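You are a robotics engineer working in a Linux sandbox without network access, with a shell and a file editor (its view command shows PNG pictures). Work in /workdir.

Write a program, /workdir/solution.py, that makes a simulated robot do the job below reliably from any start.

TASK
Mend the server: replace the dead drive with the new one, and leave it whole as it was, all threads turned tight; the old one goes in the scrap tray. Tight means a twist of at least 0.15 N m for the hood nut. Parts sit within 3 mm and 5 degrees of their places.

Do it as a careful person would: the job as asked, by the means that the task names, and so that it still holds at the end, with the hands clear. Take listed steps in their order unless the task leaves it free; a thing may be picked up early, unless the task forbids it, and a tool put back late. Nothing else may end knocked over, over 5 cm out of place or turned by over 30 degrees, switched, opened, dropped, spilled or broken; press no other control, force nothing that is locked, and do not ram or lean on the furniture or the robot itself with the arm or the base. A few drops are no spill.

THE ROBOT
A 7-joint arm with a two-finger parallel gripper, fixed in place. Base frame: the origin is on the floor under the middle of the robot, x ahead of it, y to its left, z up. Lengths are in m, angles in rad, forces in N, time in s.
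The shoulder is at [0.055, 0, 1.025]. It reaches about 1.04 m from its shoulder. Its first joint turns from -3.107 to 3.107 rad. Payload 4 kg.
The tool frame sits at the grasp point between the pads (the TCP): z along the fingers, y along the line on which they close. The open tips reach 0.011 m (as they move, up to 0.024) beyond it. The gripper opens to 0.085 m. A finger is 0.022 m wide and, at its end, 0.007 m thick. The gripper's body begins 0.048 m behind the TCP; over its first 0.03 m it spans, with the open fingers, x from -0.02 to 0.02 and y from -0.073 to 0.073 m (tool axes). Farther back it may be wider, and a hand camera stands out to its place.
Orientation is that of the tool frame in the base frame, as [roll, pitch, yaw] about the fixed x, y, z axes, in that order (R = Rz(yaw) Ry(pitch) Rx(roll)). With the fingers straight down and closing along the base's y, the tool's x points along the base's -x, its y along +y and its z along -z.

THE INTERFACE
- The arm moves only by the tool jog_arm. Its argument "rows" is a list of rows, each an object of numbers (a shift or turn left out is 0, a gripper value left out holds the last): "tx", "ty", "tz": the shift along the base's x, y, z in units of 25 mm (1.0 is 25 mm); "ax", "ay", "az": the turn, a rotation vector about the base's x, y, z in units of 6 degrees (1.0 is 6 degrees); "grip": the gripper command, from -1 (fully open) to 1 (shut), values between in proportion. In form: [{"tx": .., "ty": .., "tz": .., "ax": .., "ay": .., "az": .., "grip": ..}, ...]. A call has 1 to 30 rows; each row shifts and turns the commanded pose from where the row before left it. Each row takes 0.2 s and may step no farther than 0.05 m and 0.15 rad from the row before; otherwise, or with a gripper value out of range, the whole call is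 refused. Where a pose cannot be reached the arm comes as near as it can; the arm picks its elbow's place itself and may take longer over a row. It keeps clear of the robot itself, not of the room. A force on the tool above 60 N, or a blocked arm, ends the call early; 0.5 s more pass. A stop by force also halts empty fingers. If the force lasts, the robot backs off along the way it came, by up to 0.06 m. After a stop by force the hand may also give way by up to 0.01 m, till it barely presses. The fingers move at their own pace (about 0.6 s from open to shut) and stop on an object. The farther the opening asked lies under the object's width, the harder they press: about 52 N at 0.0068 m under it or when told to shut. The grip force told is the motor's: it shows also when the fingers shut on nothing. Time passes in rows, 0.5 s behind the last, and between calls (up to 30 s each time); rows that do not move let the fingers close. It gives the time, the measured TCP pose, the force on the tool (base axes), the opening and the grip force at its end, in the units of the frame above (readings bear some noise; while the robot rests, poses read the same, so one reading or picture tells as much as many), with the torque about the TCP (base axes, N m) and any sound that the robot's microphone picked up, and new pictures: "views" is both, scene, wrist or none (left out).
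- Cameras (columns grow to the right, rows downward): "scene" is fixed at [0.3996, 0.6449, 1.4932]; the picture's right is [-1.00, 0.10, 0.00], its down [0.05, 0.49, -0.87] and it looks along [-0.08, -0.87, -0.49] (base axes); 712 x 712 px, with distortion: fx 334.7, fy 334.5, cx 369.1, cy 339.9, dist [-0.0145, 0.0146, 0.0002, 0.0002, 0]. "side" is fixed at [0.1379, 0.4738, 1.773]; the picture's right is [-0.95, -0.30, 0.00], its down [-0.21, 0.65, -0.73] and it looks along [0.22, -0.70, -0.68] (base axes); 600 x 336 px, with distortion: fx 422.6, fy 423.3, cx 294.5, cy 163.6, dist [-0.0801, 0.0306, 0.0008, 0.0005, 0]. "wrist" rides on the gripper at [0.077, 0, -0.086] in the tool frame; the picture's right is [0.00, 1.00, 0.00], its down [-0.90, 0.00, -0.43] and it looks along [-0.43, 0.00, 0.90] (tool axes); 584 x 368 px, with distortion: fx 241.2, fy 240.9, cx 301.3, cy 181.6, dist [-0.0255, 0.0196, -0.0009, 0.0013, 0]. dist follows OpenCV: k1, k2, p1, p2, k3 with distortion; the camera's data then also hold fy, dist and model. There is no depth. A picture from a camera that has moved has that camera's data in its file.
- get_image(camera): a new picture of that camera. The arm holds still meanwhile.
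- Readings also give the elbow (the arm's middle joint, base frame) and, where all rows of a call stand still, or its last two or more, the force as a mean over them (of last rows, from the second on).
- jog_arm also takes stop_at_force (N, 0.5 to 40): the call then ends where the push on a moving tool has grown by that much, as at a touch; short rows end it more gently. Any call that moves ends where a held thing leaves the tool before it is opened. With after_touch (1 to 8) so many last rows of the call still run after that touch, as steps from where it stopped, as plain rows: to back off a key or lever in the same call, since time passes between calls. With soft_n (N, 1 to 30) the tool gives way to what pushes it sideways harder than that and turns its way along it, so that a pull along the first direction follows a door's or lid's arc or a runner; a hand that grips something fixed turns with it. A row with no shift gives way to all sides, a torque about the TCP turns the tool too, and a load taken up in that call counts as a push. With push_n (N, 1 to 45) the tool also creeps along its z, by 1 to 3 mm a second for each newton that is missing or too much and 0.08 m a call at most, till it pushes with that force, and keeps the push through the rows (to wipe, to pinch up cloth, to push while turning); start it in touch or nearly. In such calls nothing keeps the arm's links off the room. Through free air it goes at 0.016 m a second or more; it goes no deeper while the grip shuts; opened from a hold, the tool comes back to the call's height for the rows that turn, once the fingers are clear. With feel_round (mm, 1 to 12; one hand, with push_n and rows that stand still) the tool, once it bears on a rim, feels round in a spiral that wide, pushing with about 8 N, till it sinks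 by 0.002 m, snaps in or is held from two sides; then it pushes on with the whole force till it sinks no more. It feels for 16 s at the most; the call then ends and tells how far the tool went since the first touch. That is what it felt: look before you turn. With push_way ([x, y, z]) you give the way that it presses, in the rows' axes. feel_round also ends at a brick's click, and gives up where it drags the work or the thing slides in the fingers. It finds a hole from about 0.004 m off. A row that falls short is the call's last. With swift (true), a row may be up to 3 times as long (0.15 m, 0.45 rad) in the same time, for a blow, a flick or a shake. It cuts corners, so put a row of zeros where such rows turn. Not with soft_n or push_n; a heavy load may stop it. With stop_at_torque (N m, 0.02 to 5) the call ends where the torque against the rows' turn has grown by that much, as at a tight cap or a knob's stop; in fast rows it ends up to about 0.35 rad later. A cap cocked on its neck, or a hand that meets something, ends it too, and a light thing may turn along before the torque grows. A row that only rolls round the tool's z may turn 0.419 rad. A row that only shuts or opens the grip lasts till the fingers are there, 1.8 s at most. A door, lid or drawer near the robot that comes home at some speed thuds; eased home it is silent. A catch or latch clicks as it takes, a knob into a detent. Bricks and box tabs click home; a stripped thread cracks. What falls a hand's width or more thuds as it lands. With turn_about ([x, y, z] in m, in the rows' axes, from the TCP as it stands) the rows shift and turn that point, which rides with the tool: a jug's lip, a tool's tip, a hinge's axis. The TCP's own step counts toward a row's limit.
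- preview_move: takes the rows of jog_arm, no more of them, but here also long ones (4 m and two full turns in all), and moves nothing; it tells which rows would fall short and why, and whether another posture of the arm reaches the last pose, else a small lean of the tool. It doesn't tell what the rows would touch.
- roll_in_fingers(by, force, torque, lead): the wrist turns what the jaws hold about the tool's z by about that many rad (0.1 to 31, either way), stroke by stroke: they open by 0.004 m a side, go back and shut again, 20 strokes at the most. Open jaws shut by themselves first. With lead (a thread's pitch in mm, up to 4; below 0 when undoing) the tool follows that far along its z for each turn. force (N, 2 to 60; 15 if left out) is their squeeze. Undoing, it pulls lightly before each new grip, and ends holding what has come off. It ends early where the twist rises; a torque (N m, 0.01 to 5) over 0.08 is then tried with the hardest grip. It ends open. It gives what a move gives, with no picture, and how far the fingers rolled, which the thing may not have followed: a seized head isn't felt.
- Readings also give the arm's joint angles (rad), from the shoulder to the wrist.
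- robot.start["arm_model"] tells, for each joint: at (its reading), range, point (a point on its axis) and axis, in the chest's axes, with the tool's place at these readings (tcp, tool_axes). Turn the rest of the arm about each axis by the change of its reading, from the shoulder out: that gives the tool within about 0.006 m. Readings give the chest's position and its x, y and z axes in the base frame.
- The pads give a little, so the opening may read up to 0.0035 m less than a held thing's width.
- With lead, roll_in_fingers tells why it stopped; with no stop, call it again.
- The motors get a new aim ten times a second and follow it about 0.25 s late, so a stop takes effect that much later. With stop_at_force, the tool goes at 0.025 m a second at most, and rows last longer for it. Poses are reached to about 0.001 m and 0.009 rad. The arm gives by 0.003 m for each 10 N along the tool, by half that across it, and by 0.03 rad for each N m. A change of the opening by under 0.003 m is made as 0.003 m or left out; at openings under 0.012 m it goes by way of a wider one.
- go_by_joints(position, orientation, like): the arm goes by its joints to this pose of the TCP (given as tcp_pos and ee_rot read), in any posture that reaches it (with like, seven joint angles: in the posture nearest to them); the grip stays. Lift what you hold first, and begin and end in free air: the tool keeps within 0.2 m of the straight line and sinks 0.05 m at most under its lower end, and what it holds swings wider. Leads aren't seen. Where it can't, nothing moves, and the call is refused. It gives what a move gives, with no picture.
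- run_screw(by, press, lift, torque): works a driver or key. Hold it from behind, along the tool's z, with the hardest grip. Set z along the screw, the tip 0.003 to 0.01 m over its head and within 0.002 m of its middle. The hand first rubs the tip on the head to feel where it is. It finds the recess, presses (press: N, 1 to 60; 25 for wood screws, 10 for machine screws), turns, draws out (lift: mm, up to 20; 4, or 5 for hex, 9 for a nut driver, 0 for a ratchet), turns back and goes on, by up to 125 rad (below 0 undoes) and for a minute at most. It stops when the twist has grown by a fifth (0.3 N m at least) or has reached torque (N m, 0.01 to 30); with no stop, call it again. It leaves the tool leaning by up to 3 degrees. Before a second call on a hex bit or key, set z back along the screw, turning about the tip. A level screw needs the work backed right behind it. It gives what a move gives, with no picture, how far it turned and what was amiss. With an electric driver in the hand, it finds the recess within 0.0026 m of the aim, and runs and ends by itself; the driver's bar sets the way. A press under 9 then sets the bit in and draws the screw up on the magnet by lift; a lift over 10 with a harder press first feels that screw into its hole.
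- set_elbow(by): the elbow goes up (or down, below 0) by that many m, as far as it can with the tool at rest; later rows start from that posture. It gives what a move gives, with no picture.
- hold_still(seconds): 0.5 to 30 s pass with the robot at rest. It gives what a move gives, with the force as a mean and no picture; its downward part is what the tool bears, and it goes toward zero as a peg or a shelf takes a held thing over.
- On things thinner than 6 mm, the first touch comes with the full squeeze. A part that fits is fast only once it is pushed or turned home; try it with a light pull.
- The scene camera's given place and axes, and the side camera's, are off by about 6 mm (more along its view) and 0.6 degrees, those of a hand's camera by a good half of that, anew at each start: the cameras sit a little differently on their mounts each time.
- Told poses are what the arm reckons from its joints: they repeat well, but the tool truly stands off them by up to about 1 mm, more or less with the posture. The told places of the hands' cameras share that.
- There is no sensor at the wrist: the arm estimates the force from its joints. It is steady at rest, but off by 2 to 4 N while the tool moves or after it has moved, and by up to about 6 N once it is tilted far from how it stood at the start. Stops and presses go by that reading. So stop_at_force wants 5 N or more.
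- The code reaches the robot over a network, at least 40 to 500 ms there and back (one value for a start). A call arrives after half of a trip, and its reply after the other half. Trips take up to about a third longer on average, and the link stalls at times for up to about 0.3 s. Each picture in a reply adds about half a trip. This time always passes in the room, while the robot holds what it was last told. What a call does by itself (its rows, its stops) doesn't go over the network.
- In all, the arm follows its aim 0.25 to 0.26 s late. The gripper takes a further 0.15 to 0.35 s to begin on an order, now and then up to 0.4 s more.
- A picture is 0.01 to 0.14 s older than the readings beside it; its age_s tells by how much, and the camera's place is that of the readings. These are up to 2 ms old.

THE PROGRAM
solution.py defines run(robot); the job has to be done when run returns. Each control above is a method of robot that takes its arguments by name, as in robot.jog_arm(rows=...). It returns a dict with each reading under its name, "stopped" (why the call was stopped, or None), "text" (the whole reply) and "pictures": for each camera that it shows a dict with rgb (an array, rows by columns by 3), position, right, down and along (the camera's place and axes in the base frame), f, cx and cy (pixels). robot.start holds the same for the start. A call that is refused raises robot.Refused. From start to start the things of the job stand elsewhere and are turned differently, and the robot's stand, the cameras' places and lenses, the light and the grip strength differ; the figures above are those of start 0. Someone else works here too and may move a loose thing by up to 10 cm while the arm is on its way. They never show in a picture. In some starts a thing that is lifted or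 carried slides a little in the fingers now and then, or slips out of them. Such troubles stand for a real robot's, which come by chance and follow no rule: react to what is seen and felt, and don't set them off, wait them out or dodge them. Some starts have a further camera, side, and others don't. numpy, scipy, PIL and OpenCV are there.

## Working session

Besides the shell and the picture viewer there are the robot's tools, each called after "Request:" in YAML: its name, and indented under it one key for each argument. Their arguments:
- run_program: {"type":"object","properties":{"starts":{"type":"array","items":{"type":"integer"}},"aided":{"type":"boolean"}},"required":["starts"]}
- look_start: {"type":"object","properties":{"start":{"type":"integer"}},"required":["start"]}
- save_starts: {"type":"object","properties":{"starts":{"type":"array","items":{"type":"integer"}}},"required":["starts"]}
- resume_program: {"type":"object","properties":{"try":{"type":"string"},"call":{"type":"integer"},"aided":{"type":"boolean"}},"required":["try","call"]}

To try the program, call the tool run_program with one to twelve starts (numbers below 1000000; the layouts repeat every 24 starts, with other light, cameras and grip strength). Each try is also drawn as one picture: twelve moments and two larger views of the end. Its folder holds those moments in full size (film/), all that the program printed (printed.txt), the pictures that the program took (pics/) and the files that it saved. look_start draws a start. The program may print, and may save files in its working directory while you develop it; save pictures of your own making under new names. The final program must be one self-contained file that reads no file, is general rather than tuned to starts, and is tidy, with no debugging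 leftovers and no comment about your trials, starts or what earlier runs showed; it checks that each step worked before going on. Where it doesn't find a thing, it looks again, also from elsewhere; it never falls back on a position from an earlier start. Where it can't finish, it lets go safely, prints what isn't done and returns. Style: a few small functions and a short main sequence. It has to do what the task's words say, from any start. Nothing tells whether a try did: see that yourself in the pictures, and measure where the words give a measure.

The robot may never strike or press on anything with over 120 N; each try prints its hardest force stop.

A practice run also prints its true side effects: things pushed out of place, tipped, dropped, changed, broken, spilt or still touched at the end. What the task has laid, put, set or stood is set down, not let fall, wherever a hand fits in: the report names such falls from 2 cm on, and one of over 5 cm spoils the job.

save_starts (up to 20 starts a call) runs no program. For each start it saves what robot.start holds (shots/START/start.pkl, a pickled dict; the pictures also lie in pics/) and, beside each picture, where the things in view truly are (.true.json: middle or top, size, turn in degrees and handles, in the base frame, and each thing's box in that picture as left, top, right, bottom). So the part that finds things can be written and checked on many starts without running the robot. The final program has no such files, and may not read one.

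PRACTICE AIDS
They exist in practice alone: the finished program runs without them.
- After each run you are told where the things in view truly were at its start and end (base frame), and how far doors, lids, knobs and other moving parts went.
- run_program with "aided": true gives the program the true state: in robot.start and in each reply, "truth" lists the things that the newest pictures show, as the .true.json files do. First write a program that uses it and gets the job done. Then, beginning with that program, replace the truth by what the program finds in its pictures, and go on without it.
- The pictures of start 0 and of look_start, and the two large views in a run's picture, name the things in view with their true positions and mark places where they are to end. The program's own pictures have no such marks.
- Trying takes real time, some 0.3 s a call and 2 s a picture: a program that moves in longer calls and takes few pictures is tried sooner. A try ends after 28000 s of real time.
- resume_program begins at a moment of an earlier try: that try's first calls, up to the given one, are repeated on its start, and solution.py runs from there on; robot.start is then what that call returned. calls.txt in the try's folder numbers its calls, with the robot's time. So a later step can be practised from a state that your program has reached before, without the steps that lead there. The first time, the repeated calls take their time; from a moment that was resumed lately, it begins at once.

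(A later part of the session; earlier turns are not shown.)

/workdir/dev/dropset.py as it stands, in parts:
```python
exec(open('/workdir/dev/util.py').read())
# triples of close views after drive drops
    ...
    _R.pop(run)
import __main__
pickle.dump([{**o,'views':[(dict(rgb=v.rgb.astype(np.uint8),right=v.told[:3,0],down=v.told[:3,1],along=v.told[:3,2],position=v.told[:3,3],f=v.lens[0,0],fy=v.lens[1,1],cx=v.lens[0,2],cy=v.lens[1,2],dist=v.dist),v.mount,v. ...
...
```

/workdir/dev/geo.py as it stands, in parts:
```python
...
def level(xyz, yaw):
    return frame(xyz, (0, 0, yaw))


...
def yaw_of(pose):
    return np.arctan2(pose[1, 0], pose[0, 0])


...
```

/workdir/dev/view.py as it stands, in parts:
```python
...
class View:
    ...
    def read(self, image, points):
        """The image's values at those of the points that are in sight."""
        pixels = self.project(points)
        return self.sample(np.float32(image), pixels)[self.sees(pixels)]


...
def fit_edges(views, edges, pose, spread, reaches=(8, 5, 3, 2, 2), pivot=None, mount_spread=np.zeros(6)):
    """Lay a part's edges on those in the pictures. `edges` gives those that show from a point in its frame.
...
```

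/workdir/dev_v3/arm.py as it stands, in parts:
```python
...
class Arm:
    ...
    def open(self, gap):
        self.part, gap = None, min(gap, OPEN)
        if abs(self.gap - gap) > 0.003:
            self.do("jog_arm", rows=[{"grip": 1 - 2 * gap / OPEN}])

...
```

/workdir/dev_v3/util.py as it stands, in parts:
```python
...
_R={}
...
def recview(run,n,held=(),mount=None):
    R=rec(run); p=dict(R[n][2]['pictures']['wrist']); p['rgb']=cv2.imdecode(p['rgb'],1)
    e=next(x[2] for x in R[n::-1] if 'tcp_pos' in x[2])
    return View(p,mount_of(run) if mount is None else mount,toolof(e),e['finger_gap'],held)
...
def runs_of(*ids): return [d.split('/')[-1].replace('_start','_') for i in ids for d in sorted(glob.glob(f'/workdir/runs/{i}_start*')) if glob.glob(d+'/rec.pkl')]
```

```bash
cd /workdir && sed -n 330,640p dev/job.py
```

```text
# ---------------------------------------------------------------- the job

NUT_GRIP, HANDLE_GRIP, DRIVE_GRIP = 0.0255, HOOD_HEIGHT + 0.0255, 0.093  # the TCP's height over the part's foot


def both_ways(place):
    return [hand(place, heading) for heading in (0, np.pi)]


class Job(Handler):
    """The steps of the job. Each begins by looking how things stand, so it can be taken again after a setback."""

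    def __init__(self, robot):
        super().__init__(robot)
        self.home = self.bay = None

    # ---- the server as a whole

    def within_reach(self, server):
        places = [(x, 0, HOOD_TOP + 0.06) for x in STUDS] + [(x, 0, HEADROOM + 0.095) for x in BAYS]
        return all(self.arm.reaches(server @ hand(place)) for place in places)

    def carry_server(self, target):
        """Take the shut server by the ends of its handle, just off the bench, to another place.

        The hand leans far, since the arm can't lift that weight with its wrist stretched out over it.
        """
        grip = hand((0, -0.01, HOOD_TOP + 0.0245), np.pi / 2, 0.9)
        self.take(SERVER, self.server, SERVER_EDGES, grip, HANDLE_LENGTH)
        try:
            self.arm.move(shifted(self.arm.aim, z=0.015), 0.002)
            self.arm.glide(shifted(self.arm.aim, *(target[:2, 3] - self.arm.held[:2, 3])), 0.002, 25)
        finally:
            if self.arm.part:
                self.arm.move(shifted(self.arm.aim, z=-0.018), 0.001)
                self.let_go()
        self.server = target
        self.find_server()

    def bring_server_near(self):
        self.find_server()
        if self.within_reach(self.server):
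            return
        self.home = self.server if self.home is None else self.home
        self.map_bench()
        self.map.bare |= self.map.under(self.server, SERVER_SHAPE, 0.015)
        spots = self.map.spots(self.server, SERVER_SHAPE, SERVER.room)
        target = next((spot for spot in spots if self.within_reach(spot @ frame((0, 0.012, 0)))), None)
        if target is None:
            raise Setback("there is no room for the server within reach")
        self.carry_server(target)
        if not self.within_reach(self.server):
            raise Setback("the server is still out of reach")

    def put_server_back(self):
        self.find_server()
        if self.home is not None and apart(self.server, self.home) > 0.01:
            self.carry_server(self.home)
            if apart(self.server, self.home) > 0.01:
                raise Setback("the server isn't back in its place")

    # ---- the nuts

    def over_stud(self, stud):
        """Line the fingers up over a stud. Gives the grip of a nut that is home there."""
        if not self.arm.part:
            self.arm.open(2 * NUT_RADIUS + PLAY)
        grip = hand((stud, 0, HOOD_TOP + NUT_GRIP), np.pi / 2)
        self.server = self.line_up(self.server, SERVER_EDGES, grip, 0.035)
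        return self.server @ grip

    def nut_height(self, stud):
        """How high a nut stands over the hood on this stud; None if there is none."""
        view, seat = self.arm.look(), self.server @ frame((stud, 0, HOOD_TOP))
        beside = np.vstack([edge((-0.01, y, 0), (0.01, y, 0)) for y in (-0.027, 0.017)])
        on_nut, on_hood = (np.median(view.read(view.grey, apply(seat, points[:, :3])))
                           for points in (circle(0.008, NUT_HEIGHT / 2), beside))
        if on_nut > 0.53 * on_hood:
            return None
        nut, _ = best(fit_edges([view], nut_edges(eye_in(view, seat)), shifted(seat, z=z),
                                (0.001, 0.0003, 0.003, 0, 0, 0), (4, 3, 2)) for z in (0, 0.003, 0.006, 0.009))
        return nut[2, 3] - seat[2, 3]

    def turn_nut(self, grip, **roll):
        """Roll the nut between the fingers, which are first set straight on its stud."""
        self.arm.move(hand(grip[:3, 3], yaw_of(self.arm.aim)))
        stopped = self.arm.do("roll_in_fingers", **roll)
        if "on nothing" in stopped:
            self.arm.open(2 * NUT_RADIUS + PLAY)
            raise Setback("the nut has left its stud")
        return stopped

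    def take_nut_off(self, stud):
        self.find_server()
        self.map_bench()
        self.map.bare &= ~self.map.under(self.free_spot(self.server, HOOD_SHAPE, HOOD.room), HOOD_SHAPE)
        grip = self.over_stud(stud)
        if self.nut_height(stud) is None:
            return
        self.arm.glide(grip, 0.003, 8)
        for _ in range(7):
            if "come off" in self.turn_nut(grip, by=-12.0, lead=-NUT_PITCH, force=25):
                break
            grip[2, 3] = self.arm.tool[2, 3]
        else:
            raise Setback("the nut doesn't come off")
        self.arm.grasp(NUT, self.arm.tool @ np.linalg.inv(hand((0, 0, NUT_GRIP))), 2 * NUT_RADIUS)
        self.lift(HEADROOM, 8)
        near = self.server @ frame((2 * stud, -0.12, 0))
        self.park(level(near[:3, 3], self.arm.bearing(near)))

    def fetch_nut(self):
        self.map_bench()
        nut = self.find_nut()
        grip = self.roomiest(nut, NUT_GRIP)
        self.take(NUT, nut, nut_edges(apply(backed(grip, 0.035), self.arm.eye)), grip, 2 * NUT_RADIUS)
        self.arm.load = frame(self.arm.load[:3, 3] * (1, 0, 1)) @ DOWN
        self.lift(0.02)

    def put_nut_on(self, stud):
        self.find_server()
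        grip = self.over_stud(stud)
        if self.nut_height(stud) is None:
            self.fetch_nut()
            grip = self.over_stud(stud)
            self.seat(self.server @ level((stud, 0, HOOD_TOP + 0.005), np.pi / 2), 0.03, 0.0025)
            self.arm.part, start = None, self.arm.tool
        else:
            self.arm.glide(grip, 0.003, 8)
            start = grip
        for torque in [0.25] * 6 + [0.18] * 2:
            if "torque asked" in self.turn_nut(start, by=12.0, lead=NUT_PITCH, force=15, torque=torque):
                break
            start = grip
        else:
            raise Setback("the nut doesn't get tight")
        self.over_stud(stud)
        height = self.nut_height(stud)
        if height is None or height > 0.0035:
            raise Setback("the nut isn't down on the hood")

    # ---- the hood

    def stands_at(self, pose, height):
        return tilt_of(pose) < 0.03 and abs(pose[2, 3] - self.bench - height) < 0.005

    def take_hood(self, hood):
        grip = self.handier(both_ways((0, 0, HANDLE_GRIP)), hood, self.server)
        self.take(HOOD, hood, HOOD_EDGES, grip, HANDLE_WIDTH)

    def take_hood_off(self):
        self.map_bench()
        hood = self.find_hood()
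        if not self.stands_at(hood, 0):
            self.take_hood(hood)
            self.lift(HEADROOM, 12)
            self.park(self.server)

    def put_hood_on(self):
        if self.stands_at(self.find_hood(), CASE_HEIGHT):
            return
        self.find_case()
        grip = self.handier(both_ways((0, 0, CASE_HEIGHT + HANDLE_GRIP)), self.server)
        self.server = self.line_up(self.server, CASE_EDGES, grip, 0.04)
        self.take_hood(self.find_hood())
        self.lift(0.02)
        self.seat(shifted(self.server, z=CASE_HEIGHT), HEADROOM - CASE_HEIGHT, 0.002)
        self.let_go()
        if not self.stands_at(self.find_hood(), CASE_HEIGHT):
            raise Setback("the hood isn't on the case")

    # ---- the drives

    def bay_with(self, colour):
        """Find the case, and tell which bay has a drive of this colour, if any."""
        self.find_case()
        view = self.look_from(self.above(self.server))
        shoulders = np.array(list(product((-0.003, 0, 0.003), (-0.031, -0.027, 0.027, 0.031), [BAY_FLOOR + DRIVE_BODY])))
        shares = [view.read(colour(view), apply(self.server, shoulders + (x, 0, 0))).sum() / len(shoulders) for x in BAYS]
        return BAYS[np.argmax(shares)] if max(shares) > 0.3 else None

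    def bay_pose(self):
        return self.server @ frame((self.bay, 0, BAY_FLOOR))

    def scrap_dead_drive(self):
        self.map_bench()
        self.find_tray()
        bay = self.bay_with(is_red)
        if bay is None:
            raise Setback("no dead drive is to be seen")
        self.bay = bay
        grip = self.handier(both_ways((bay, 0, BAY_FLOOR + DRIVE_GRIP)), self.server)
        self.server = self.take(DEAD_DRIVE, self.server, CASE_EDGES, grip, DRIVE_WIDTH, 0.06)
        self.arm.load = self.arm.load @ frame((bay, 0, BAY_FLOOR))
        self.unplug()
        self.lift(HEADROOM)
        self.lay_in_tray()

    def unplug(self):
        """Pull the held drive off its plug. With its elbow lower the arm pulls harder."""
        start = self.arm.aim
        for _ in range(3):
            self.arm.move(shifted(start, z=0.03), 0.001)
            if self.arm.tool[2, 3] > start[2, 3] + 0.015:
                return
            self.arm.move(start)
            self.arm.do("set_elbow", by=-0.08)
        self.let_go()
        raise Setback("the drive doesn't come off its plug")

    def lay_in_tray(self):
        """Lay the held drive flat: set its foot down at a slant, then let it swing down between the pads."""
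        arm, tray = self.arm, self.find_tray()
        quarter = min(range(4), key=lambda each: abs(wrap(yaw_of(tray) + each * np.pi / 2 - arm.bearing(tray))))
        foot = tray @ level((0, 0, TRAY_FLOOR + DRIVE_THICKNESS / 2), quarter * np.pi / 2) @ frame((0.055, 0, 0))

        def tool(slant, lean):
            return foot @ hand((-DRIVE_GRIP * np.sin(slant), 0, DRIVE_GRIP * np.cos(slant)), 0, lean)

        self.go(shifted(tool(0.9, 0.9), z=0.02))
        if not arm.touch(0.035):
            raise Setback("the tray's floor was not felt")
        for slant in np.linspace(1.0, 1.4, 5):
            if arm.move(tool(slant, 0.9 - 0.7 * (slant - 0.9)), 0.002, stop_at_force=20):
                break
        self.let_go()

    def take_new_drive(self):
        """Take the standing drive by its head. Tells whether the grip is the straight one that fitting needs."""
        drive = self.find_new_drive()
        grips = [hand((0, 0, DRIVE_GRIP), quarter * np.pi / 2, lean) for lean in np.arange(0, 0.8, 0.15)
                 for quarter in ((0, 2, 1, 3) if lean else (0, 2))]
        grips.sort(key=lambda grip: round(tilt_of(grip @ DOWN), 2) + 0.01 * self.arm.spin(drive @ grip))
        for grip in grips:
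            tool = drive @ grip
            if self.arm.spin(tool) < 2.4 and all(map(self.arm.reaches, (backed(tool, 0.06), shifted(tool, z=0.04)))):
                width = DRIVE_WIDTH if abs(grip[1, 1]) > 0.5 else DRIVE_THICKNESS
                self.take(NEW_DRIVE, drive, DRIVE_EDGES, grip, width, 0.06)
                self.lift(0.04)
                return tilt_of(grip @ DOWN) < 0.05
        raise Setback("the new drive is out of reach")

    def fit_new_drive(self):
        if self.bay_with(lambda view: is_green(view, self.tint)) == self.bay:
            return
        self.map_bench()
        while not self.take_new_drive():
            self.park(self.arm.held)
        self.find_case()
        self.seat(self.bay_pose(), HEADROOM - BAY_FLOOR, 0.006)
        self.let_go()

    def press_drive_home(self):
        """Press on the drive's tab with the shut finger tips till its plug snaps."""
        arm = self.arm
        self.find_case()
        grip = self.handier(both_ways((self.bay, 0, BAY_FLOOR + DRIVE_HEIGHT + tip_reach(0))), self.server)
        self.server = self.line_up(self.server, CASE_EDGES, grip, 0.02)
        arm.open(0)
        arm.sounds, start = "", arm.aim
        arm.touch(0.028)
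        while "snap" not in arm.sounds and arm.aim[2, 3] > start[2, 3] - 0.06 and arm.reading["ft_force"][2] < 50:
            arm.move(shifted(arm.aim, z=-0.003))
        arm.move(start)
        if "snap" not in arm.sounds:
            raise Setback("the new drive didn't snap in")


def attempt(job, step, tries=4):
    """Take a step, again after a setback. Gives the last setback if it can't be done."""
    for _ in range(tries):
        try:
            return step()
        except Setback as setback:
            last = setback
        try:
            job.free_hand()
        except Setback as setback:
            last = setback
    return last


def run(robot):
    job = Job(robot)
    steps = [("find the server", job.survey),
             ("feel the bench", job.feel_bench),
             ("check the hand's camera", job.calibrate),
             ("bring the server within reach", job.bring_server_near),
             ("take the first nut off", lambda: job.take_nut_off(STUDS[0])),
             ("take the second nut off", lambda: job.take_nut_off(STUDS[1])),
             ("take the hood off", job.take_hood_off),
             ("put the dead drive in the scrap tray", job.scrap_dead_drive),
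             ("fit the new drive", job.fit_new_drive),
             ("press the new drive home", job.press_drive_home),
             ("put the hood on", job.put_hood_on),
             ("screw the first nut tight", lambda: job.put_nut_on(STUDS[0])),
             ("screw the second nut tight", lambda: job.put_nut_on(STUDS[1])),
             ("put the server back in its place", job.put_server_back)]
    for count, (name, step) in enumerate(steps):
        setback = attempt(job, step)
        if setback:
            print(f"Could not {name}: {setback}. Not done: {', '.join(name for name, _ in steps[count:])}.")
            return
    print("The server is mended.")
```

```bash
cd /workdir && cat dev/wrap.py dev/x_drops.py dev/util.py dev/build.sh dev/l.sh dev/at.sh dev/tl.sh dev/p.py
```

```text
# ======== development wrapper (not part of the final program)
import pickle, traceback, os, time as _time
_LOG = None
_STATE = dict(depth=0, n=0, truth={}, quiet=0)


def _fmt(x):
    if isinstance(x, np.ndarray) and x.shape == (4, 4):
        return f"<{x[0,3]:.4f},{x[1,3]:.4f},{x[2,3]:.4f} y{np.degrees(yaw_of(x)):.1f} t{min(tilt_of(x), np.pi - tilt_of(x)):.3f}>"
    if isinstance(x, np.ndarray):
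        return str(np.round(x, 4).tolist()) if x.size < 8 else f"[{x.shape}]"
    if isinstance(x, (float, np.floating)):
        return f"{x:.4f}"
    if isinstance(x, (tuple, list)):
        return x.name if hasattr(x, "name") else "(" + ",".join(map(_fmt, x[:3])) + ")"
    if isinstance(x, (str, int, bool, np.bool_)) or x is None:
        return str(x)
    return "_"


def _say(*a):
    if _LOG:
        print("  " * _STATE["depth"] + " ".join(map(str, a)), file=_LOG, flush=True)


SLIPS = {}  # (part name, number of its carry) -> path length after which it is let fall
_CARRY = dict(counts={}, key=None, gone=0.0, arm=None)
_grasp = Arm.grasp


def _counting_grasp(self, part, pose, width):
    _grasp(self, part, pose, width)
    _CARRY["counts"][part.name] = _CARRY["counts"].get(part.name, 0) + 1
    _CARRY.update(key=(part.name, _CARRY["counts"][part.name]), gone=0.0, arm=self)


Arm.grasp = _counting_grasp


def _inject(robot, name, k):
    arm = _CARRY["arm"]
    if name != "jog_arm" or not arm or not arm.part or _CARRY["key"] not in SLIPS or "tx" not in k["rows"][0]:
        return None
    for i, row in enumerate(k["rows"]):
        _CARRY["gone"] += 0.025 * np.linalg.norm([row["tx"], row["ty"], row["tz"]])
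        if _CARRY["gone"] > SLIPS[_CARRY["key"]]:
            print(f"INJECT {_CARRY['key']} at {SLIPS.pop(_CARRY['key']):.3f}")
            rows = [dict(each) for each in k["rows"][:i + 3]]
            rows[i]["grip"] = max(-1, 1 - 2 * (arm.width + 0.007) / OPEN)
            robot.jog_arm(**{**k, "rows": rows})
            r = dict(robot.jog_arm(rows=[{"grip": 1.0}]))
            r["stopped"] = "the held thing left the tool"
            r["text"] += "\nthe held thing left the tool"
            return r


class _Proxy:
    def __init__(self, robot, replay=None, upto=0):
        self._robot, self.record = robot, []
        self.replay, self.upto, self.dir = None, upto, replay
        self.Refused = robot.Refused if robot else RuntimeError
        if replay:
            self.replay = pickle.load(open(f"{replay}/rec.pkl", "rb"))
            self.start = self._unpack(self.replay[0][2])
        else:
            self.start = robot.start
        self.record.append(("start", {}, self._pack(self.start)))
        self._truth(self.start)

    def _pack(self, r):
        r = dict(r)
        r["pictures"] = {k: {**p, "rgb": cv2.imencode(".png", p["rgb"], [cv2.IMWRITE_PNG_COMPRESSION, 1])[1]} for k, p in (r.get("pictures") or {}).items()}
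        return r

    def _unpack(self, r):
        r = dict(r)
        r["pictures"] = {k: {**p, "rgb": cv2.imdecode(p["rgb"], 1)} for k, p in r["pictures"].items()}
        return r

    def _truth(self, r):
        out = []
        nuts = 0
        for t in r.get("truth") or []:
            if "centre" in t:
                key = t["name"]
                if "server drive" in key:
                    continue
                if "nut" in key:
                    nuts += 1; key += str(nuts)
                v = (tuple(t["centre"]), t["yaw"], t["tilt"])
                if _STATE["truth"].get(key) != v:
                    _STATE["truth"][key] = v
                    out.append(f"{key} {list(t['centre'])} y{t['yaw']} t{t['tilt']}")
        if out:
            _say("   TRUTH", "; ".join(out))

    def __getattr__(self, name):
        def call(**k):
            n = len(self.record)
            if self.replay and n <= self.upto:
                if n >= len(self.replay) or self.replay[n][0] != name:
                    raise SystemError(f"replay differs at {n}: {name}")
                r = self._unpack(self.replay[n][2])
            else:
                if self._robot is None:
                    raise SystemExit("end of replay")
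                r = _inject(self._robot, name, k) or getattr(self._robot, name)(**k)
            self.record.append((name, k, self._pack(r)))
            _STATE["n"] = n
            opts = " ".join(f"{a}={b}" for a, b in k.items() if a != "rows")
            if "rows" in k:
                rows = k["rows"]
                opts = (f"grip={rows[0]['grip']:.2f} " if "grip" in rows[0] else f"x{len(rows)} ") + opts
            if "tcp_pos" in r:
                skip = ("chest", "elbow", "joint", "mean force", "stops so", "t:", "tcp_pos", "ee_rot", "ft_force", "wrist_torque", "finger_gap", "grip_force")
                rest = " | ".join(l for l in r["text"].split("\n") if l.strip() and not l.startswith(skip))
                _say(f"#{n} t{r['t']:.0f} {name} {opts} p{list(r['tcp_pos'])} F{list(r['ft_force'])} M{list(r['wrist_torque'])} gap {r['finger_gap']} gf {r['grip_force']} q7 {r['joint angles'][6]}", rest[:330])
            else:
                if name != "preview_move" or "every row" not in r["text"]:
                    _say(f"#{n} {name} {opts}", r["text"][:200] if name == "preview_move" else "")
            self._truth(r)
            return r
        return call


def _trace(owner, name):
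    f = getattr(owner, name)

    def g(self, *a, **k):
        _say(">", name, *map(_fmt, a))
        _STATE["depth"] += 1
        try:
            r = f(self, *a, **k)
        except Setback as e:
            if not getattr(e, "said", 0):
                _say("!", name, e)
                print(f"#{_STATE['n']} {name}: {e}")
            e.said = 1
            raise
        finally:
            _STATE["depth"] -= 1
        if r is not None and _fmt(r) != "_":
            _say("<", name, _fmt(r))
        return r
    setattr(owner, name, g)


_SKIP = {"go", "look_from", "overview", "overviews", "above", "handier", "upright", "within_reach", "bay_pose", "bay_grip", "bearings", "amid_bench", "stands_at", "find_part", "turn_nut"}
for _c in [c for c in list(globals().values()) if isinstance(c, type) and c.__name__ in ("Job", "Lookout", "Handler")]:
    for _n, _f in list(vars(_c).items()):
        if callable(_f) and not _n.startswith("_") and _n not in _SKIP and not isinstance(_f, staticmethod):
            _trace(_c, _n)

_fit, _best = fit_edges, best


def fit_edges(*a, **k):
    r = _fit(*a, **k)
    import sys
    if sys._getframe(1).f_code.co_name in ("line_up", "calibrate", "refit"):
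        _say("   fit", _fmt(r), _fmt(np.concatenate([a[0][0].mount[:3, 3], turn_of(a[0][0].mount)])) if len(a[0]) > 1 else "")
    return r


def best(fits):
    r = _best(fits)
    import sys
    if not sys._getframe(1).f_code.co_name.startswith("spot_"):
        _say("   best", _fmt(r))
    return r


_run = run


def run(robot):
    global _LOG
    _LOG = open(globals().get("LOGFILE", "log.txt"), "w")
    proxy = _Proxy(robot, *globals().get("REPLAY", ()))
    try:
        globals().get("MAIN", _run)(proxy)
    except Exception:
        traceback.print_exc(file=_LOG)
        print(traceback.format_exc()[-600:])
    finally:
        if robot is not None:
            pickle.dump(proxy.record, open("rec.pkl", "wb"))
        _LOG.flush()


def MAIN(robot):
    job = Job(robot)
    rng = np.random.default_rng(int(abs(robot.start["tcp_pos"][0]) * 1e4))
    SLIPS.update({("nut", 1): rng.uniform(0.03, 0.2), ("nut", 2): rng.uniform(0.02, 0.12),
                  ("dead drive", 1): rng.uniform(0.12, 0.32), ("new drive", 1): rng.uniform(0.04, 0.35)})

    def shots(name):
        job.arm.part = None
        views = list(job.overviews())
        things = [t for x in robot.record[-12:] for t in x[2].get("truth") or [] if t["name"] == name and "centre" in t]
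        if not things:
            print("not in view", name); return
        t = min(things, key=lambda t: np.linalg.norm(np.array(t["centre"][:2]) - where[:2]))
        print(name, t["centre"], t["yaw"], t["tilt"], "in server frame", np.round(apply(np.linalg.inv(job.server), t["centre"]), 3), "#", len(robot.record))
        for side in (0, -0.07, 0.07):
            job.look_from(job.above(frame(t["centre"])) @ frame((0, side, 0)))

    for step in (job.survey, job.feel_bench, job.calibrate, job.bring_server_near):
        attempt(job, step)
    for name, step in (("hood nut", lambda: job.take_nut_off(STUDS[0])), ("hood nut", lambda: job.take_nut_off(STUDS[1])),
                       (None, job.take_hood_off), ("dead drive", job.scrap_dead_drive), ("new drive", job.fit_new_drive)):
        try:
            step()
        except Setback as e:
            where = job.arm.tool[:3, 3]
            if name and "slipped" in str(e):
                shots(name)
            else:
                job.free_hand()
                if attempt(job, step):
                    return
import pickle,sys
exec(open('/workdir/dev/geo.py').read()); exec(open('/workdir/dev/view.py').read())
def toolof(e):
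    T=np.eye(4); T[:3,:3]=Rotation.from_euler('xyz',e['ee_rot']).as_matrix(); T[:3,3]=e['tcp_pos']; return T
def load(s):
    D=pickle.load(open(f'/workdir/data/a_{s}.pkl','rb'))
    V={e['tag']:View(e['pic'],tool=toolof(e),gap=e['gap']) for e in D['log']}
    T={}
    for e in D['log'][::-1]:
        for t in e['truth']:
            if 'centre' in t: T[t['name']]=level(t['centre'][:2]+[t['foot_top_z'][0]],np.radians(t['yaw']))
    return D,V,T
def draw(v,model=None,pose=None,sc=2,mask=True,crop=None):
    im=cv2.resize(v.rgb[:,:,::-1].astype(np.uint8),None,fx=sc,fy=sc,interpolation=cv2.INTER_CUBIC)
    if mask:
        c,_=cv2.findContours(cv2.resize(1-v.clear,None,fx=sc,fy=sc,interpolation=cv2.INTER_NEAREST),0,1); cv2.drawContours(im,c,-1,(0,255,255),1)
    if model is not None:
        P=v.project(apply(pose,model[:,:3]))
        for p in (P+0.5)*sc-0.5: cv2.circle(im,tuple(np.round(p*16).astype(int)),14,(255,0,255),-1,cv2.LINE_AA,4)
    if crop: im=im[crop[1]*sc:crop[3]*sc,crop[0]*sc:crop[2]*sc]
    return im
def grid(T,cols,out='/workdir/pics/a.jpg'):
    h=max(t.shape[0] for t in T); w=max(t.shape[1] for t in T)
    T=[np.pad(t,((0,h-t.shape[0]),(0,w-t.shape[1]),(0,0))) for t in T]
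    while len(T)%cols: T.append(T[0]*0)
    cv2.imwrite(out,np.vstack([np.hstack(T[i:i+cols]) for i in range(0,len(T),cols)]),[1,92])
np.set_printoptions(suppress=True,linewidth=170)
import json,glob
def camtool():
    e=pickle.load(open('/workdir/data/a_4.pkl','rb'))['log']
    M=[np.linalg.inv(toolof(x))@View(x['pic']).told for x in e]
    return np.mean(M,0)
CT=camtool()
def fromfile(f,gap=0.085,mount=np.eye(4)):
    j=json.load(open(f.replace('.png','.json'))); j['rgb']=cv2.imread(f)[:,:,::-1]
    v=View(j); return View(j,mount,v.told@np.linalg.inv(CT),gap)
def rect(v,pose,xs,ys,res=0.00025,axes=(0,1),w=0.0):
    X,Y=np.meshgrid(np.arange(xs[0],xs[1],res),np.arange(ys[1],ys[0],-res))
    P=np.full(X.shape+(3,),w); P[...,axes[0]]=X; P[...,axes[1]]=Y
    im=v.sample(v.rgb,v.project(apply(pose,P)),cv2.INTER_CUBIC)
    im=np.clip(255*(np.clip(im,0,255)/255)**0.7,0,255)[:,:,::-1].astype(np.uint8).copy()
    for x in np.arange(np.ceil(xs[0]*100),xs[1]*100):
        u=int(round((x/100-xs[0])/res)); im[::4,min(u,im.shape[1]-1)]=(0,255,255); cv2.putText(im,str(int(x*10)),(u+1,10),0,0.35,(0,255,255))
    for y in np.arange(np.ceil(ys[0]*100),ys[1]*100):
        u=int(round((ys[1]-y/100)/res)); im[min(u,im.shape[0]-1),::4]=(0,255,255); cv2.putText(im,str(int(y*10)),(0,u-1),0,0.35,(0,255,255))
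    return im
exec(open('/workdir/dev/parts.py').read())
import re
_R={}
def rec(run):
    if run not in _R: _R[run]=pickle.load(open(f"/workdir/runs/{run.replace('_','_start')}/rec.pkl",'rb'))
    return _R[run]
def mount_of(run):
    m=[l for l in open(f"/workdir/runs/{run.replace('_','_start')}/log.txt") if ' fit (' in l and l.rstrip().endswith(']')]
    if not m: return np.eye(4)
    v=eval(m[-1][m[-1].rindex('['):]); return frame(v[:3],v[3:])
def recview(run,n,held=(),mount=None):
    R=rec(run); p=dict(R[n][2]['pictures']['wrist']); p['rgb']=cv2.imdecode(p['rgb'],1)
    e=next(x[2] for x in R[n::-1] if 'tcp_pos' in x[2])
    return View(p,mount_of(run) if mount is None else mount,toolof(e),e['finger_gap'],held)
def truth(run,n,name):
    return [t for t in rec(run)[n][2]['truth'] if t['name']==name and 'centre' in t]
def tint_of(run):
    R=rec(run); n=[i for i,x in enumerate(R) if x[0]=='get_image'][2]; v=recview(run,n)
    t=next(t for x in R for t in x[2].get('truth',[]) if t['name']=='server case' and 'centre' in t)
    return tint_round(v,frame((*t['centre'][:2],0.74)),(0.15,0.2,0.25,0.3))
def shots(runs,free=True,skip=14):
    for run in runs:
        R=rec(run); M=mount_of(run); k=0; state={}
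        for n,(name,_,r) in enumerate(R):
            if 'tcp_pos' in r: e=r
            if name!='get_image': continue
            k+=1
            if k<=skip or (free and e['grip_force']>10): continue
            yield run,n,recview(run,n,mount=M),[t for t in r['truth'] if 'centre' in t]
        _R.pop(run)
def runs_of(*ids): return [d.split('/')[-1].replace('_start','_') for i in ids for d in sorted(glob.glob(f'/workdir/runs/{i}_start*')) if glob.glob(d+'/rec.pkl')]
#!/bin/bash
# build.sh [final | dev [extra files...]]
cd /workdir/dev
mode=$1; shift
cat head.py geo.py view.py parts.py arm.py job.py > /workdir/solution.py
if [ "$mode" != final ]; then cat wrap.py "$@" >> /workdir/solution.py; fi
python3 -m py_compile /workdir/solution.py && wc -l /workdir/solution.py
#!/bin/bash
# l.sh run_start from_pattern [lines] [cols]
f=/workdir/runs/${1/_/_start}/log.txt
awk -v p="$2" 'index($0,p){on=1} on' $f | sed -E 's/^ +//; s/ M\[[^]]*\]//; s/ q7 [-0-9.]+//; s/stop_at_force/saf/; s/the commanded pose (is now the measured one|now lies.*got)//; s/: the force on the tool changed by as much as was asked//; s/, /,/g' | head -${3:-40} | cut -c1-${4:-200}
#!/bin/bash
# at.sh run_start from to [cols]  : log lines between two call numbers
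awk -v a="$2" -v b="$3" '{ if (match($0,/^ *#[0-9]+/)) { n=substr($0,RSTART,RLENGTH); gsub(/[ #]/,"",n); n+=0 } if (n>=a && n<=b) print }' /workdir/runs/${1/_/_start}/log.txt | sed -E 's/^ +//; s/ M\[[^]]*\]//; s/ q7 [-0-9.]+//; s/stop_at_force/saf/; s/the commanded pose (is now the measured one|now lies.*got)//; s/: the force on the tool changed by as much as was asked//; s/, /,/g; s/jog_arm //; s/ camera=wrist//' | cut -c1-${4:-200}
#!/bin/bash
# tl.sh run_start lines [cols]
tail -${2:-20} /workdir/runs/${1/_/_start}/log.txt | sed -E 's/^ +//; s/ M\[[^]]*\]//; s/ q7 [-0-9.]+//; s/stop_at_force/saf/; s/the commanded pose (is now the measured one|now lies.*got)//; s/: the force on the tool changed by as much as was asked//; s/, /,/g' | cut -c1-${3:-200}
import sys,cv2,numpy as np,pickle,glob
# p.py cols scale run:call[:cam][@crop] | file
cols,sc=int(sys.argv[1]),float(sys.argv[2]); T=[]; R={}
for f in sys.argv[3:]:
    crop=None; lab=f
    if '@' in f: f,c=f.split('@'); crop=list(map(int,c.split(',')))
    if ':' in f:
        a=f.split(':'); run=a[0] if '/' in a[0] else 'runs/'+a[0].replace('_','_start')
        if run not in R: R[run]=pickle.load(open(run+'/rec.pkl','rb'))
        a[1]=next(i for i in range(int(a[1]),len(R[run])) if R[run][i][2]['pictures']); lab=f'{a[0]}:{a[1]}'
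        im=cv2.imdecode(R[run][int(a[1])][2]['pictures'][a[2] if len(a)>2 else 'wrist']['rgb'],1)[:,:,::-1].copy()
    else: im=cv2.imread(f)
    if crop: im=im[crop[1]:crop[3],crop[0]:crop[2]]
    im=cv2.resize(im,None,fx=sc,fy=sc,interpolation=cv2.INTER_CUBIC if sc>=1 else cv2.INTER_AREA)
    cv2.putText(im,lab.split('@')[0][-28:],(4,14),0,0.45,(0,255,255),1); T.append(im)
h=max(t.shape[0] for t in T); w=max(t.shape[1] for t in T)
T=[np.pad(t,((0,h-t.shape[0]),(0,w-t.shape[1]),(0,0))) for t in T]
while len(T)%cols: T.append(T[0]*0)
cv2.imwrite('/workdir/pics/a.jpg',np.vstack([np.hstack(T[i:i+cols]) for i in range(0,len(T),cols)]),[1,90])
```

```bash
cd /workdir && ls runs | tr '\n' ' ' | cut -c1-1500; echo; for d in runs/021_start*; do echo "== $d: $(cat $d/printed.txt | cut -c1-150 | head -8)"; done; ls runs/021_start36
```

```text
003_start0 004_start0 005_start0 006_start0 007_start0 008_start0 009_start0 010_start1 010_start11 010_start13 010_start14 010_start17 010_start19 010_start21 010_start4 010_start6 010_start8 011_start0 011_start14 011_start17 011_start7 012_start14 013_start0 013_start14 013_start17 013_start21 013_start7 013_start9 014_start7 015_start7 016_start7 017_start0 017_start12 017_start14 017_start17 017_start21 017_start3 017_start7 017_start9 018_start9 019_start9 020_start24 020_start25 020_start26 020_start27 020_start28 020_start29 020_start30 020_start31 020_start32 020_start33 020_start34 020_start35 021_start36 021_start37 021_start38 021_start39 021_start40 021_start41 021_start42 021_start43 021_start44 021_start45 021_start46 021_start47 022_start48 022_start50 022_start52 022_start54 022_start56 022_start57 022_start58 022_start59 022_start61 022_start65 022_start66 022_start67 

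== runs/021_start36: #124 park: the place for the nut is taken
#134 park: the nut slipped out of the fingers
#448 line_up: a part is no longer where it was seen
#604 carry_server: the server slipped out of the fingers
The server is mended.
== runs/021_start37: #130 park: the nut slipped out of the fingers
#364 line_up: a part is no longer where it was seen
#426 put_nut_on: the nut doesn't get tight
#453 put_nut_on: the nut doesn't get tight
#480 put_nut_on: the nut doesn't get tight
Could not screw the first nut tight: the nut doesn't get tight. Not done: screw the first nut tight, screw the second nut tight, put the server back i
== runs/021_start38: #122 park: the place for the nut is taken
#360 find: the new drive is not to be seen
#393 find: the new drive is not to be seen
#426 find: the new drive is not to be seen
#456 find: the new drive is not to be seen
Could not fit the new drive: the new drive is not to be seen. Not done: fit the new drive, press the new drive home, put the hood on, screw the first 
== runs/021_start39: #63 find: the server is not to be seen
#97 find: the server is not to be seen
#179 find: the server is not to be seen
#219 find: the server is not to be seen
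#259 find: the server is not to be seen
#299 find: the server is not to be seen
Could not bring the server within reach: the server is not to be seen. Not done: bring the server within reach, take the first nut off, take the secon
== runs/021_start40: The server is mended.
== runs/021_start41: The server is mended.
== runs/021_start42: #164 lift: the hood slipped out of the fingers
#326 line_up: a part is no longer where it was seen
#553 put_nut_on: the nut isn't down on the hood
The server is mended.
== runs/021_start43: #451 line_up: a part is no longer where it was seen
The server is mended.
== runs/021_start44: The server is mended.
== runs/021_start45: #231 find: the scrap tray is not to be seen
#258 find: the scrap tray is not to be seen
#285 find: the scrap tray is not to be seen
#312 find: the scrap tray is not to be seen
Could not put the dead drive in the scrap tray: the scrap tray is not to be seen. Not done: put the dead drive in the scrap tray, fit the new drive, p
== runs/021_start46: The server is mended.
== runs/021_start47: #329 find: the open case is not to be seen
The server is mended.
calls.txt
film
film.png
log.txt
pics
printed.txt
rec.pkl
solution.py
```

```bash
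cd /workdir && diff dev_v3/parts.py dev/parts.py | grep '^<' | cut -c3- | head -120
```

```text
HOLDER_FLOOR, TRAY_FLOOR, TRAY_HEIGHT = 0.004, 0.004, 0.034
HOOD_SHAPE = box(0.081, 0.051, 0, HOOD_HEIGHT)
DRIVE_HEAD = np.vstack([box(0.0075, 0.036, 0.067, DRIVE_BODY), box(0.006, 0.018, DRIVE_BODY, DRIVE_HEIGHT)])
NUT_SHAPE = np.vstack([circle(NUT_RADIUS, z)[:, :3] for z in (0, NUT_HEIGHT)])
HOOD_EDGES = rectangle(0.08, 0.05, HOOD_HEIGHT)
SERVER_EDGES = rectangle(0.08, 0.05, HOOD_TOP)
CASE_EDGES = np.vstack([rectangle(0.0041, 0.0155, BAY_FLOOR + DRIVE_HEIGHT, x, 0.002) for x in BAYS]
                       + [circle(0.0057, POST_TOP, x, 24) for x in STUDS]
                       + [rectangle(0.0765, 0.0465, CASE_HEIGHT, step=0.005)])
TAB_EDGES = rectangle(0.0041, 0.0155, DRIVE_HEIGHT, step=0.0012)
DRIVE_EDGES = np.vstack([TAB_EDGES] + [edge((-0.007, y, DRIVE_BODY), (0.007, y, DRIVE_BODY), 0.0012)
                                       for y in (-0.0357, 0.0357)])


def face_edges(eye):
    """The foot and the labels' edges on that face of a drive which is turned to `eye`, a point in its frame."""
    x = np.copysign(DRIVE_THICKNESS / 2, eye[0])
    labels = ((0.025, 0.0755, 0.092), (0.027, 0.011, 0.062))
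    across = [(0.033, 0.001), (0.033, 0.067)] + [(y, z) for y, low, high in labels for z in (low, high)]
    return np.vstack([edge((x, -y, z), (x, y, z), 0.002) for y, z in across]
                     + [edge((x, side * y, low), (x, side * y, high), 0.002) for y, low, high in labels for side in (-1, 1)]
                     + [edge((x, -0.0155, DRIVE_HEIGHT), (x, 0.0155, DRIVE_HEIGHT), 0.002) for x in (-0.0041, 0.0041)])
    """The outline of a nut as seen from `eye`, a point in its frame."""
    foot, top = circle(NUT_RADIUS, 0.0004, count=48), circle(NUT_RADIUS, NUT_HEIGHT - 0.0004, count=48)
    wall_seen = foot[:, :2] @ eye[:2] > NUT_RADIUS ** 2
    return np.vstack([foot[wall_seen], top[~wall_seen]])


# `edges` gives what shows of a held part from a point in its frame; `room` is what it needs round it on the bench.
Part = namedtuple("Part", "name shape edges room")
SERVER = Part("server", SERVER_SHAPE, lambda eye: SERVER_EDGES, 0.012)
HOOD = Part("hood", HOOD_SHAPE, lambda eye: HOOD_EDGES, 0.035)
NUT = Part("nut", NUT_SHAPE, nut_edges, 0.045)
DEAD_DRIVE = Part("dead drive", DRIVE_SHAPE, face_edges, 0.045)
NEW_DRIVE = Part("new drive", DRIVE_SHAPE, face_edges, 0.045)
TRAY = Part("scrap tray", TRAY_SHAPE, None, None)
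def eye_in(view, pose):
    return apply(np.linalg.inv(pose), view.camera[:3, 3])
    return (view.tint[..., 0] < -0.3) & (view.tint[..., 1] > 0.4)
            pose, share = fit_edges([view], HOOD_EDGES, guess, (0.01, 0.01, z_spread, 0, 0, 0.2))
        ground, top = tint_round(view, hood, (0.12, 0.15, 0.2)), tint_round(view, shifted(hood, z=HOOD_HEIGHT), (0.035,))
        if share > 0.7 and np.linalg.norm(ground - top) > 0.08:
        rough, _ = best(fit_edges([view], CASE_EDGES, guess, (0.01, 0.01, 0, 0, 0, 0.2), reaches=(8, 5, 3, 2))
        yield fit_edges([view], CASE_EDGES, rough, (0.005, 0.005, 0, 0, 0, 0.1), reaches=(3, 2, 2))
def spot_standing_drives(view, mask, z):
    for patch in blobs(mask, 40, view.span(0.035, z + DRIVE_HEIGHT))[:4]:
        pose, overlap = match_outline(view, patch, DRIVE_HEAD, frame((0, 0, z)))
        if overlap > 0.4:
            guesses = [pose @ frame((x, y, 0)) for x in (0, -0.004, 0.004) for y in (0, -0.007, 0.007, -0.014, 0.014)]
            yield best(fit_edges([view], DRIVE_EDGES, guess, (0.005, 0.005, 0.003, 0, 0, 0.2), (5, 3, 2, 2))
                       for guess in guesses)
def spot_trays(view, z):
    for patch in blobs(is_orange(view), 400, 4)[:3]:
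        yield match_outline(view, patch, TRAY_SHAPE, frame((0, 0, z)))
def spot_nuts(view, z, where):
        edges = np.vstack([nut_edges(eye_in(view, guess)), circle(0.0028, NUT_HEIGHT, count=12)])
def best(fits):
    return max(fits, key=lambda fit: fit[1], default=(None, 0))
```

```bash
cd /workdir && ls -t dev/*.py | head -8; cat dev/e8.py; dev/at.sh 021_37 129 131 260; dev/at.sh 021_42 164 165 300; grep -h "preview_move ." runs/02[01]*/log.txt | sed -E 's/^ *#[0-9]+ //' | sed -E 's/[0-9]+(\.[0-9]+)?/N/g' | sort | uniq -c | sort -rn | head -12 | cut -c1-260
```

```text
dev/parts.py
dev/geo.py
dev/view.py
dev/dropset.py
dev/moves.py
dev/p.py
dev/drops.py
dev/x_drops.py
def run(robot):
    a=Arm(robot); log=[]
    def snap(tag):
        r=a.pic(); log.append(dict(tag=tag,pic=r['pictures']['wrist'],tcp_pos=a.last['tcp_pos'],ee_rot=a.last['ee_rot'],gap=a.last['finger_gap'],truth=r['truth'],q=a.last['joint angles']))
        print(tag,a.last['joint angles'],a.last['stopped'])
    q=dict(verbose=False)
    c=thing(robot.start,'server case')[0]
    C=np.array(c['centre'][:2]+[0]); yaw=np.radians(c['yaw'])
    L=lambda x,y,z: C+Rz(yaw)@np.array([x,y,z])
    T=[t for t in thing(robot.start,'scrap tray') if 'top' in t][0]['top']
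    def over(P,tag):
        az=np.arctan2(P[1],P[0]-0.055); rad=min(0.55,np.hypot(P[1],P[0]-0.055)-0.1)
        a.go([0.055+rad*np.cos(az),rad*np.sin(az),1.17],down(az-np.pi/2,0.35),**q); snap(tag)
    over(T,'over_tray'); over(C,'over_server')
    a.go(L(0,0,1.02),down(yaw),**q); snap('c0')
    a.go(L(0,0,1.0),down(yaw-np.pi/2),**q); snap('c1')
    a.go(L(0.01,0,0.93),down(yaw-np.pi/2),**q); snap('c2')
    a.go(L(0,-0.02,0.93),down(yaw),**q); snap('c3')
    a.go(L(-0.01,0,0.93),down(yaw+np.pi/2),**q); snap('c4')
    a.go(L(0,0,1.0),down(yaw+np.pi/2),**q); snap('c5')
    a.go(L(0,-0.01,0.93),down(yaw),**q)
    a.go(L(0.064,0,0.92),down(yaw),grip=0.036,**q); snap('nut')
    a.go(L(0.064,0,0.88),down(yaw),step=0.002,stop_at_force=6); snap('touch')
    a.go(a.p+[0,0,0.09],**q)
    c=thing(log[1],'new drive')[0]
    C=np.array(c['centre'][:2]+[0]); yaw=np.radians(c['yaw'])
    a.go(L(0,0,0.98),down(yaw+np.pi/2),grip=0.085,**q); snap('d0')
    a.go(L(0,0,0.90),down(yaw+np.pi/2),**q); snap('d1')
    a.go(L(0,0,0.837),down(yaw+np.pi/2),step=0.005,stop_at_force=8); snap('d2')
    a.grip(0)
    a.go(L(0,0,0.98),down(yaw+np.pi/2),step=0.01,**q); snap('d3')
    a.go(L(0,0,0.85),down(yaw+np.pi/2),step=0.01,stop_at_force=8,**q)
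    a.go(L(0,0,0.83),down(yaw+np.pi/2),step=0.002,stop_at_force=8)
    a.grip(0.085,**q)
    a.go(L(0,0,0.98),down(yaw+np.pi/2),**q)
    pickle.dump(dict(start=robot.start,log=log),open('log.pkl','wb'))
#129 t631 x30  p[-0.013,-0.6374,0.9263] F[-0.6,1.0,-0.9] gap 0.0219 gf 40.5 
TRUTH hood nut2 [-0.013,-0.637,0.902] y-100.0 t0
#130 t635 x30  p[-0.0445,-0.629,0.9262] F[-0.5,-1.7,-0.2] gap 0.0 gf 32.7 heard: thud | stopped in row 18: the held thing left the tool; 
TRUTH hood nut2 [-0.049,-0.57,0.746] y159.0 t180
! park the nut slipped out of the fingers
> free_hand
> take_nut_off 0.0640
> find_server
> find server _ 0.1300 <0.0893,-0.6347,0.7406 y-168.9 t0.000>
#164 t725 x20 saf=12 p[0.2008,-0.5739,0.9335] F[-0.6,-0.2,0.5] gap 0.0 gf 30.4 stopped in row 10: the held thing left the tool; 
TRUTH server hood [0.201,-0.573,0.856] y161.0 t0
! lift the hood slipped out of the fingers
> free_hand
> take_hood_off
> map_bench
```

```bash
cd /workdir && dev/l.sh 021_36 "> take_new_drive" 62 170
```

```text
> take_new_drive
> find_new_drive
> find new drive _ 0.1000 None 0.8000
#305 t896 jog_arm x10  p[0.2812,-0.4263,1.1694] F[0.6,-0.3,-0.5] gap 0.0852 gf 0.0 
#306 get_image camera=wrist 
#308 t899 jog_arm x13  p[0.2042,-0.6666,0.9559] F[0.9,0.3,0.2] gap 0.0852 gf 0.1 
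#309 get_image camera=wrist 
best (<0.2123,-0.7073,0.7454 y44.9 t0.000>,1.0000)
< find <0.2123,-0.7073,0.7454 y44.9 t0.000>
< find_new_drive <0.2123,-0.7073,0.7454 y-135.1 t0.000>
> take new drive <0.2123,-0.7073,0.7454 y-135.1 t0.000> [(84,6)] <0.0000,0.0000,0.0930 y90.0 t0.150> 0.0150 0.0600
#310 t902 jog_arm grip=0.27  p[0.2044,-0.6666,0.9564] F[0.8,0.4,0.2] gap 0.0308 gf 0.1 
> line_up <0.2123,-0.7073,0.7454 y-135.1 t0.000> [(84,6)] <0.0000,0.0000,0.0930 y90.0 t0.150> 0.0600
#312 t904 jog_arm x10  p[0.2063,-0.7015,0.9244] F[0.7,0.1,0.2] gap 0.0308 gf 0.0 
#313 t906 jog_arm x6 saf=12 p[0.2061,-0.7017,0.8973] F[0.7,1.3,1.3] gap 0.0308 gf 0.0 
#314 get_image camera=wrist 
fit (<0.2126,-0.7071,0.7454 y-134.9 t0.000>,0.5000) 
#315 t907 jog_arm x1  p[0.2061,-0.7007,0.898] F[1.0,0.7,0.4] gap 0.0308 gf 0.0 
< line_up <0.2126,-0.7071,0.7454 y-134.9 t0.000>
#316 t912 jog_arm x21 saf=8 p[0.2123,-0.7067,0.8388] F[0.0,0.3,0.4] gap 0.0308 gf 0.2 
#317 t914 jog_arm grip=1.00  p[0.2123,-0.7068,0.8392] F[0.3,-0.1,0.1] gap 0.0148 gf 35.4 
TRUTH new drive [0.212,-0.707,0.802] y-135.0 t0
#318 t915 hold_still seconds=0.5 p[0.2123,-0.7068,0.8392] F[0.1,0.4,0.4] gap 0.0148 gf 35.9 
< take <0.2126,-0.7071,0.7454 y-134.9 t0.000>
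> lift 0.0400
#319 t917 jog_arm x9 saf=15 p[0.2128,-0.7076,0.8746] F[0.5,0.3,-2.8] gap 0.0148 gf 35.3 
TRUTH new drive [0.213,-0.708,0.837] y-135.0 t0
< take_new_drive False
> park <0.2131,-0.7079,0.7808 y-134.9 t0.000>
> free_spot <0.2131,-0.7079,0.7808 y-134.9 t0.000> [(8,3)] 0.0450
< free_spot <0.1550,-0.5650,0.7403 y-134.9 t0.000>
#321 t921 jog_arm x18  p[0.1552,-0.5643,0.9949] F[0.9,-0.4,-2.0] gap 0.0148 gf 35.8 
TRUTH new drive [0.155,-0.564,0.957] y-135.0 t0
#322 get_image camera=wrist 
> free_spot <0.2131,-0.7079,0.7808 y-134.9 t0.000> [(8,3)] 0.0450
< free_spot <0.2300,-0.6100,0.7403 y-134.9 t0.000>
TRUTH new drive [0.155,-0.565,0.957] y-135.0 t0
#324 t924 jog_arm x6  p[0.2293,-0.6094,0.9945] F[0.5,-1.0,-1.8] gap 0.0148 gf 36.0 
TRUTH new drive [0.229,-0.61,0.957] y-135.0 t0
#325 get_image camera=wrist 
TRUTH new drive [0.23,-0.61,0.957] y-135.0 t0
> free_spot <0.2131,-0.7079,0.7808 y-134.9 t0.000> [(8,3)] 0.0450
< free_spot <0.0550,-0.6350,0.7403 y-134.9 t0.000>
TRUTH new drive [0.23,-0.609,0.957] y-135.0 t0
#327 t928 jog_arm x13  p[0.055,-0.6349,0.9949] F[2.1,-0.2,-2.4] gap 0.0148 gf 35.9 
TRUTH new drive [0.055,-0.635,0.957] y-135.0 t0
#328 get_image camera=wrist 
> free_spot <0.2131,-0.7079,0.7808 y-134.9 t0.000> [(8,3)] 0.0450
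< free_spot <0.1400,-0.6100,0.7403 y-134.9 t0.000>
TRUTH new drive [0.055,-0.635,0.956] y-135.0 t0
#330 t930 jog_arm x6  p[0.14,-0.61,0.9947] F[-0.1,0.3,-2.6] gap 0.0148 gf 35.4 
TRUTH new drive [0.14,-0.61,0.957] y-135.0 t0
#331 get_image camera=wrist 
> check_load
#332 get_image camera=wrist 
best (<0.1371,-0.6086,0.9934 y-44.9 t0.093>,0.7167)
#334 t931 jog_arm x1  p[0.1398,-0.6101,0.9945] F[-0.1,0.3,-2.6] gap 0.0148 gf 36.2 
#335 t938 jog_arm x29 saf=12 p[0.14,-0.6091,0.8552] F[0.9,0.8,-1.7] gap 0.0148 gf 36.1 
TRUTH new drive [0.14,-0.609,0.817] y-135.0 t0
> lower <0.1400,-0.6100,0.7403 y-134.9 t0.000> 0.0200
#336 t939 jog_arm x1  p[0.14,-0.6095,0.8547] F[0.4,0.7,-1.7] gap 0.0148 gf 36.1 
TRUTH new drive [0.14,-0.61,0.817] y-135.0 t0
```

```bash
cd /workdir && cat > dev/t30.py <<'EOF'
exec(open('/workdir/dev/util.py').read())
def pose_of(s):
    m=re.search(r'<([-\d.]+),([-\d.]+),([-\d.]+) y([-\d.]+)',s); v=list(map(float,m.groups())); return level(v[:3],np.radians(v[3]))
def lineups(run,name):
    L=open(f"/workdir/runs/{run.replace('_','_start')}/log.txt").read().split('\n'); on=False
    for i,l in enumerate(L):
        if f'> take {name} ' in l: on=True; grip=l[l.rindex('<'):]
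        if on and 'get_image' in l:
            n=int(l.split()[0][1:]); f=next(x for x in L[i:] if 'fit (' in x); on=False
            yield n,pose_of(f),float(f.strip().split(',')[-1].rstrip(') ')),grip
if __name__=='__main__':
    rng=np.random.default_rng(0)
    FLAT=(0.004,0.004,0,0,0,0.05)
    for run in runs_of('020','021'):
        for n,old,share,grip in lineups(run,'new drive'):
            v=recview(run,n); out=[]
            for k in range(3):
                p0=old@level((*rng.normal(0,0.002,2),rng.normal(0,0.001)),rng.normal(0,0.03))
                p,s=fit_edges([v],drive_edges,p0,(0.004,0.004,0.002,0,0,0.05))
                d=np.linalg.inv(old)@p; out.append(f"{np.round(d[:3,3]*1000,1)} {np.degrees(yaw_of(d)):.1f} s{s:.2f}")
            print(run,n,grip[22:36],share,' | '.join(out))
        _R.pop(run,None)
EOF
python3 dev/t30.py | cut -c1-170
```

```text
021_36 314 y90.0 t0.150>  0.5 [-0.1  0.2 -1. ] 0.2 s0.21 | [-0.   1.1  0.2] 0.2 s0.21 | [-0.1 -0.7 -2.3] 0.3 s0.21
021_36 347 y0.0 t0.000> 0 0.5 [-2.   0.5 -4. ] 0.3 s0.87 | [-2.   0.5 -3.9] 0.4 s0.85 | [-2.   0.5 -4. ] 0.4 s0.86
021_37 258 y0.0 t0.000> 0 0.5 [ 0.3  1.1 -4.2] -4.8 s0.47 | [-2.2  0.8 -4.7] -0.1 s0.67 | [-2.2  0.8 -4.7] -0.0 s0.67
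021_38 308 y0.0 t0.450> 0 1.0 [ 0.2 -0.7  2. ] -0.0 s0.79 | [0.2 0.9 1.6] 0.0 s0.59 | [ 0.2 -0.7  2.1] 0.0 s0.79
021_40 277 y0.0 t0.000> 0 0.6471 [2.9 2.8 1.3] 0.5 s0.18 | [-2.3 -0.2 -3.9] -0.3 s0.56 | [ 0.9  1.5 -2.5] -0.1 s0.03
021_41 263 y0.0 t0.000> 0 0.8235 [-1.4 -0.3 -2.1] -0.9 s0.52 | [-1.4 -0.3 -2.2] -0.7 s0.54 | [ 1.6 -1.6  2.7] 0.2 s0.55
021_42 272 y0.0 t0.000> 0 0.8 [-1.2 -0.1 -2.3] -0.6 s0.55 | [-1.2 -0.1 -2.4] -0.6 s0.55 | [-1.2 -0.1 -2.4] -0.6 s0.55
021_43 263 y0.0 t0.000> 0 0.5882 [-1.7  0.3 -3.2] -0.0 s0.49 | [-1.7  0.3 -3.2] -0.0 s0.50 | [-1.7  0.3 -3.2] -0.0 s0.50
021_44 264 y0.0 t0.000> 0 0.6471 [-1.7  0.2 -3.6] -0.2 s0.61 | [-1.7  0.2 -3.5] -0.2 s0.61 | [ 2.6 -2.1 -1.4] -0.1 s0.38
021_46 278 y0.0 t0.000> 0 0.5294 [-2.2  0.9 -1.8] 2.7 s0.51 | [-2.   0.5 -3.7] 0.3 s0.53 | [ 1.7  2.4 -3.1] 0.2 s0.24
021_47 299 y0.0 t0.000> 0 0.7353 [-1.7 -0.4 -3.2] -0.7 s0.43 | [-1.7 -0.4 -3.3] -0.7 s0.43 | [-1.7 -0.4 -3.3] -0.7 s0.44
021_47 372 y0.0 t0.000> 0 0.5 [-4.  -0.9 -7.6] -0.4 s0.70 | [-0.8  0.7 -7.9] -0.6 s0.18 | [-4.  -0.9 -7.6] -0.4 s0.69
```

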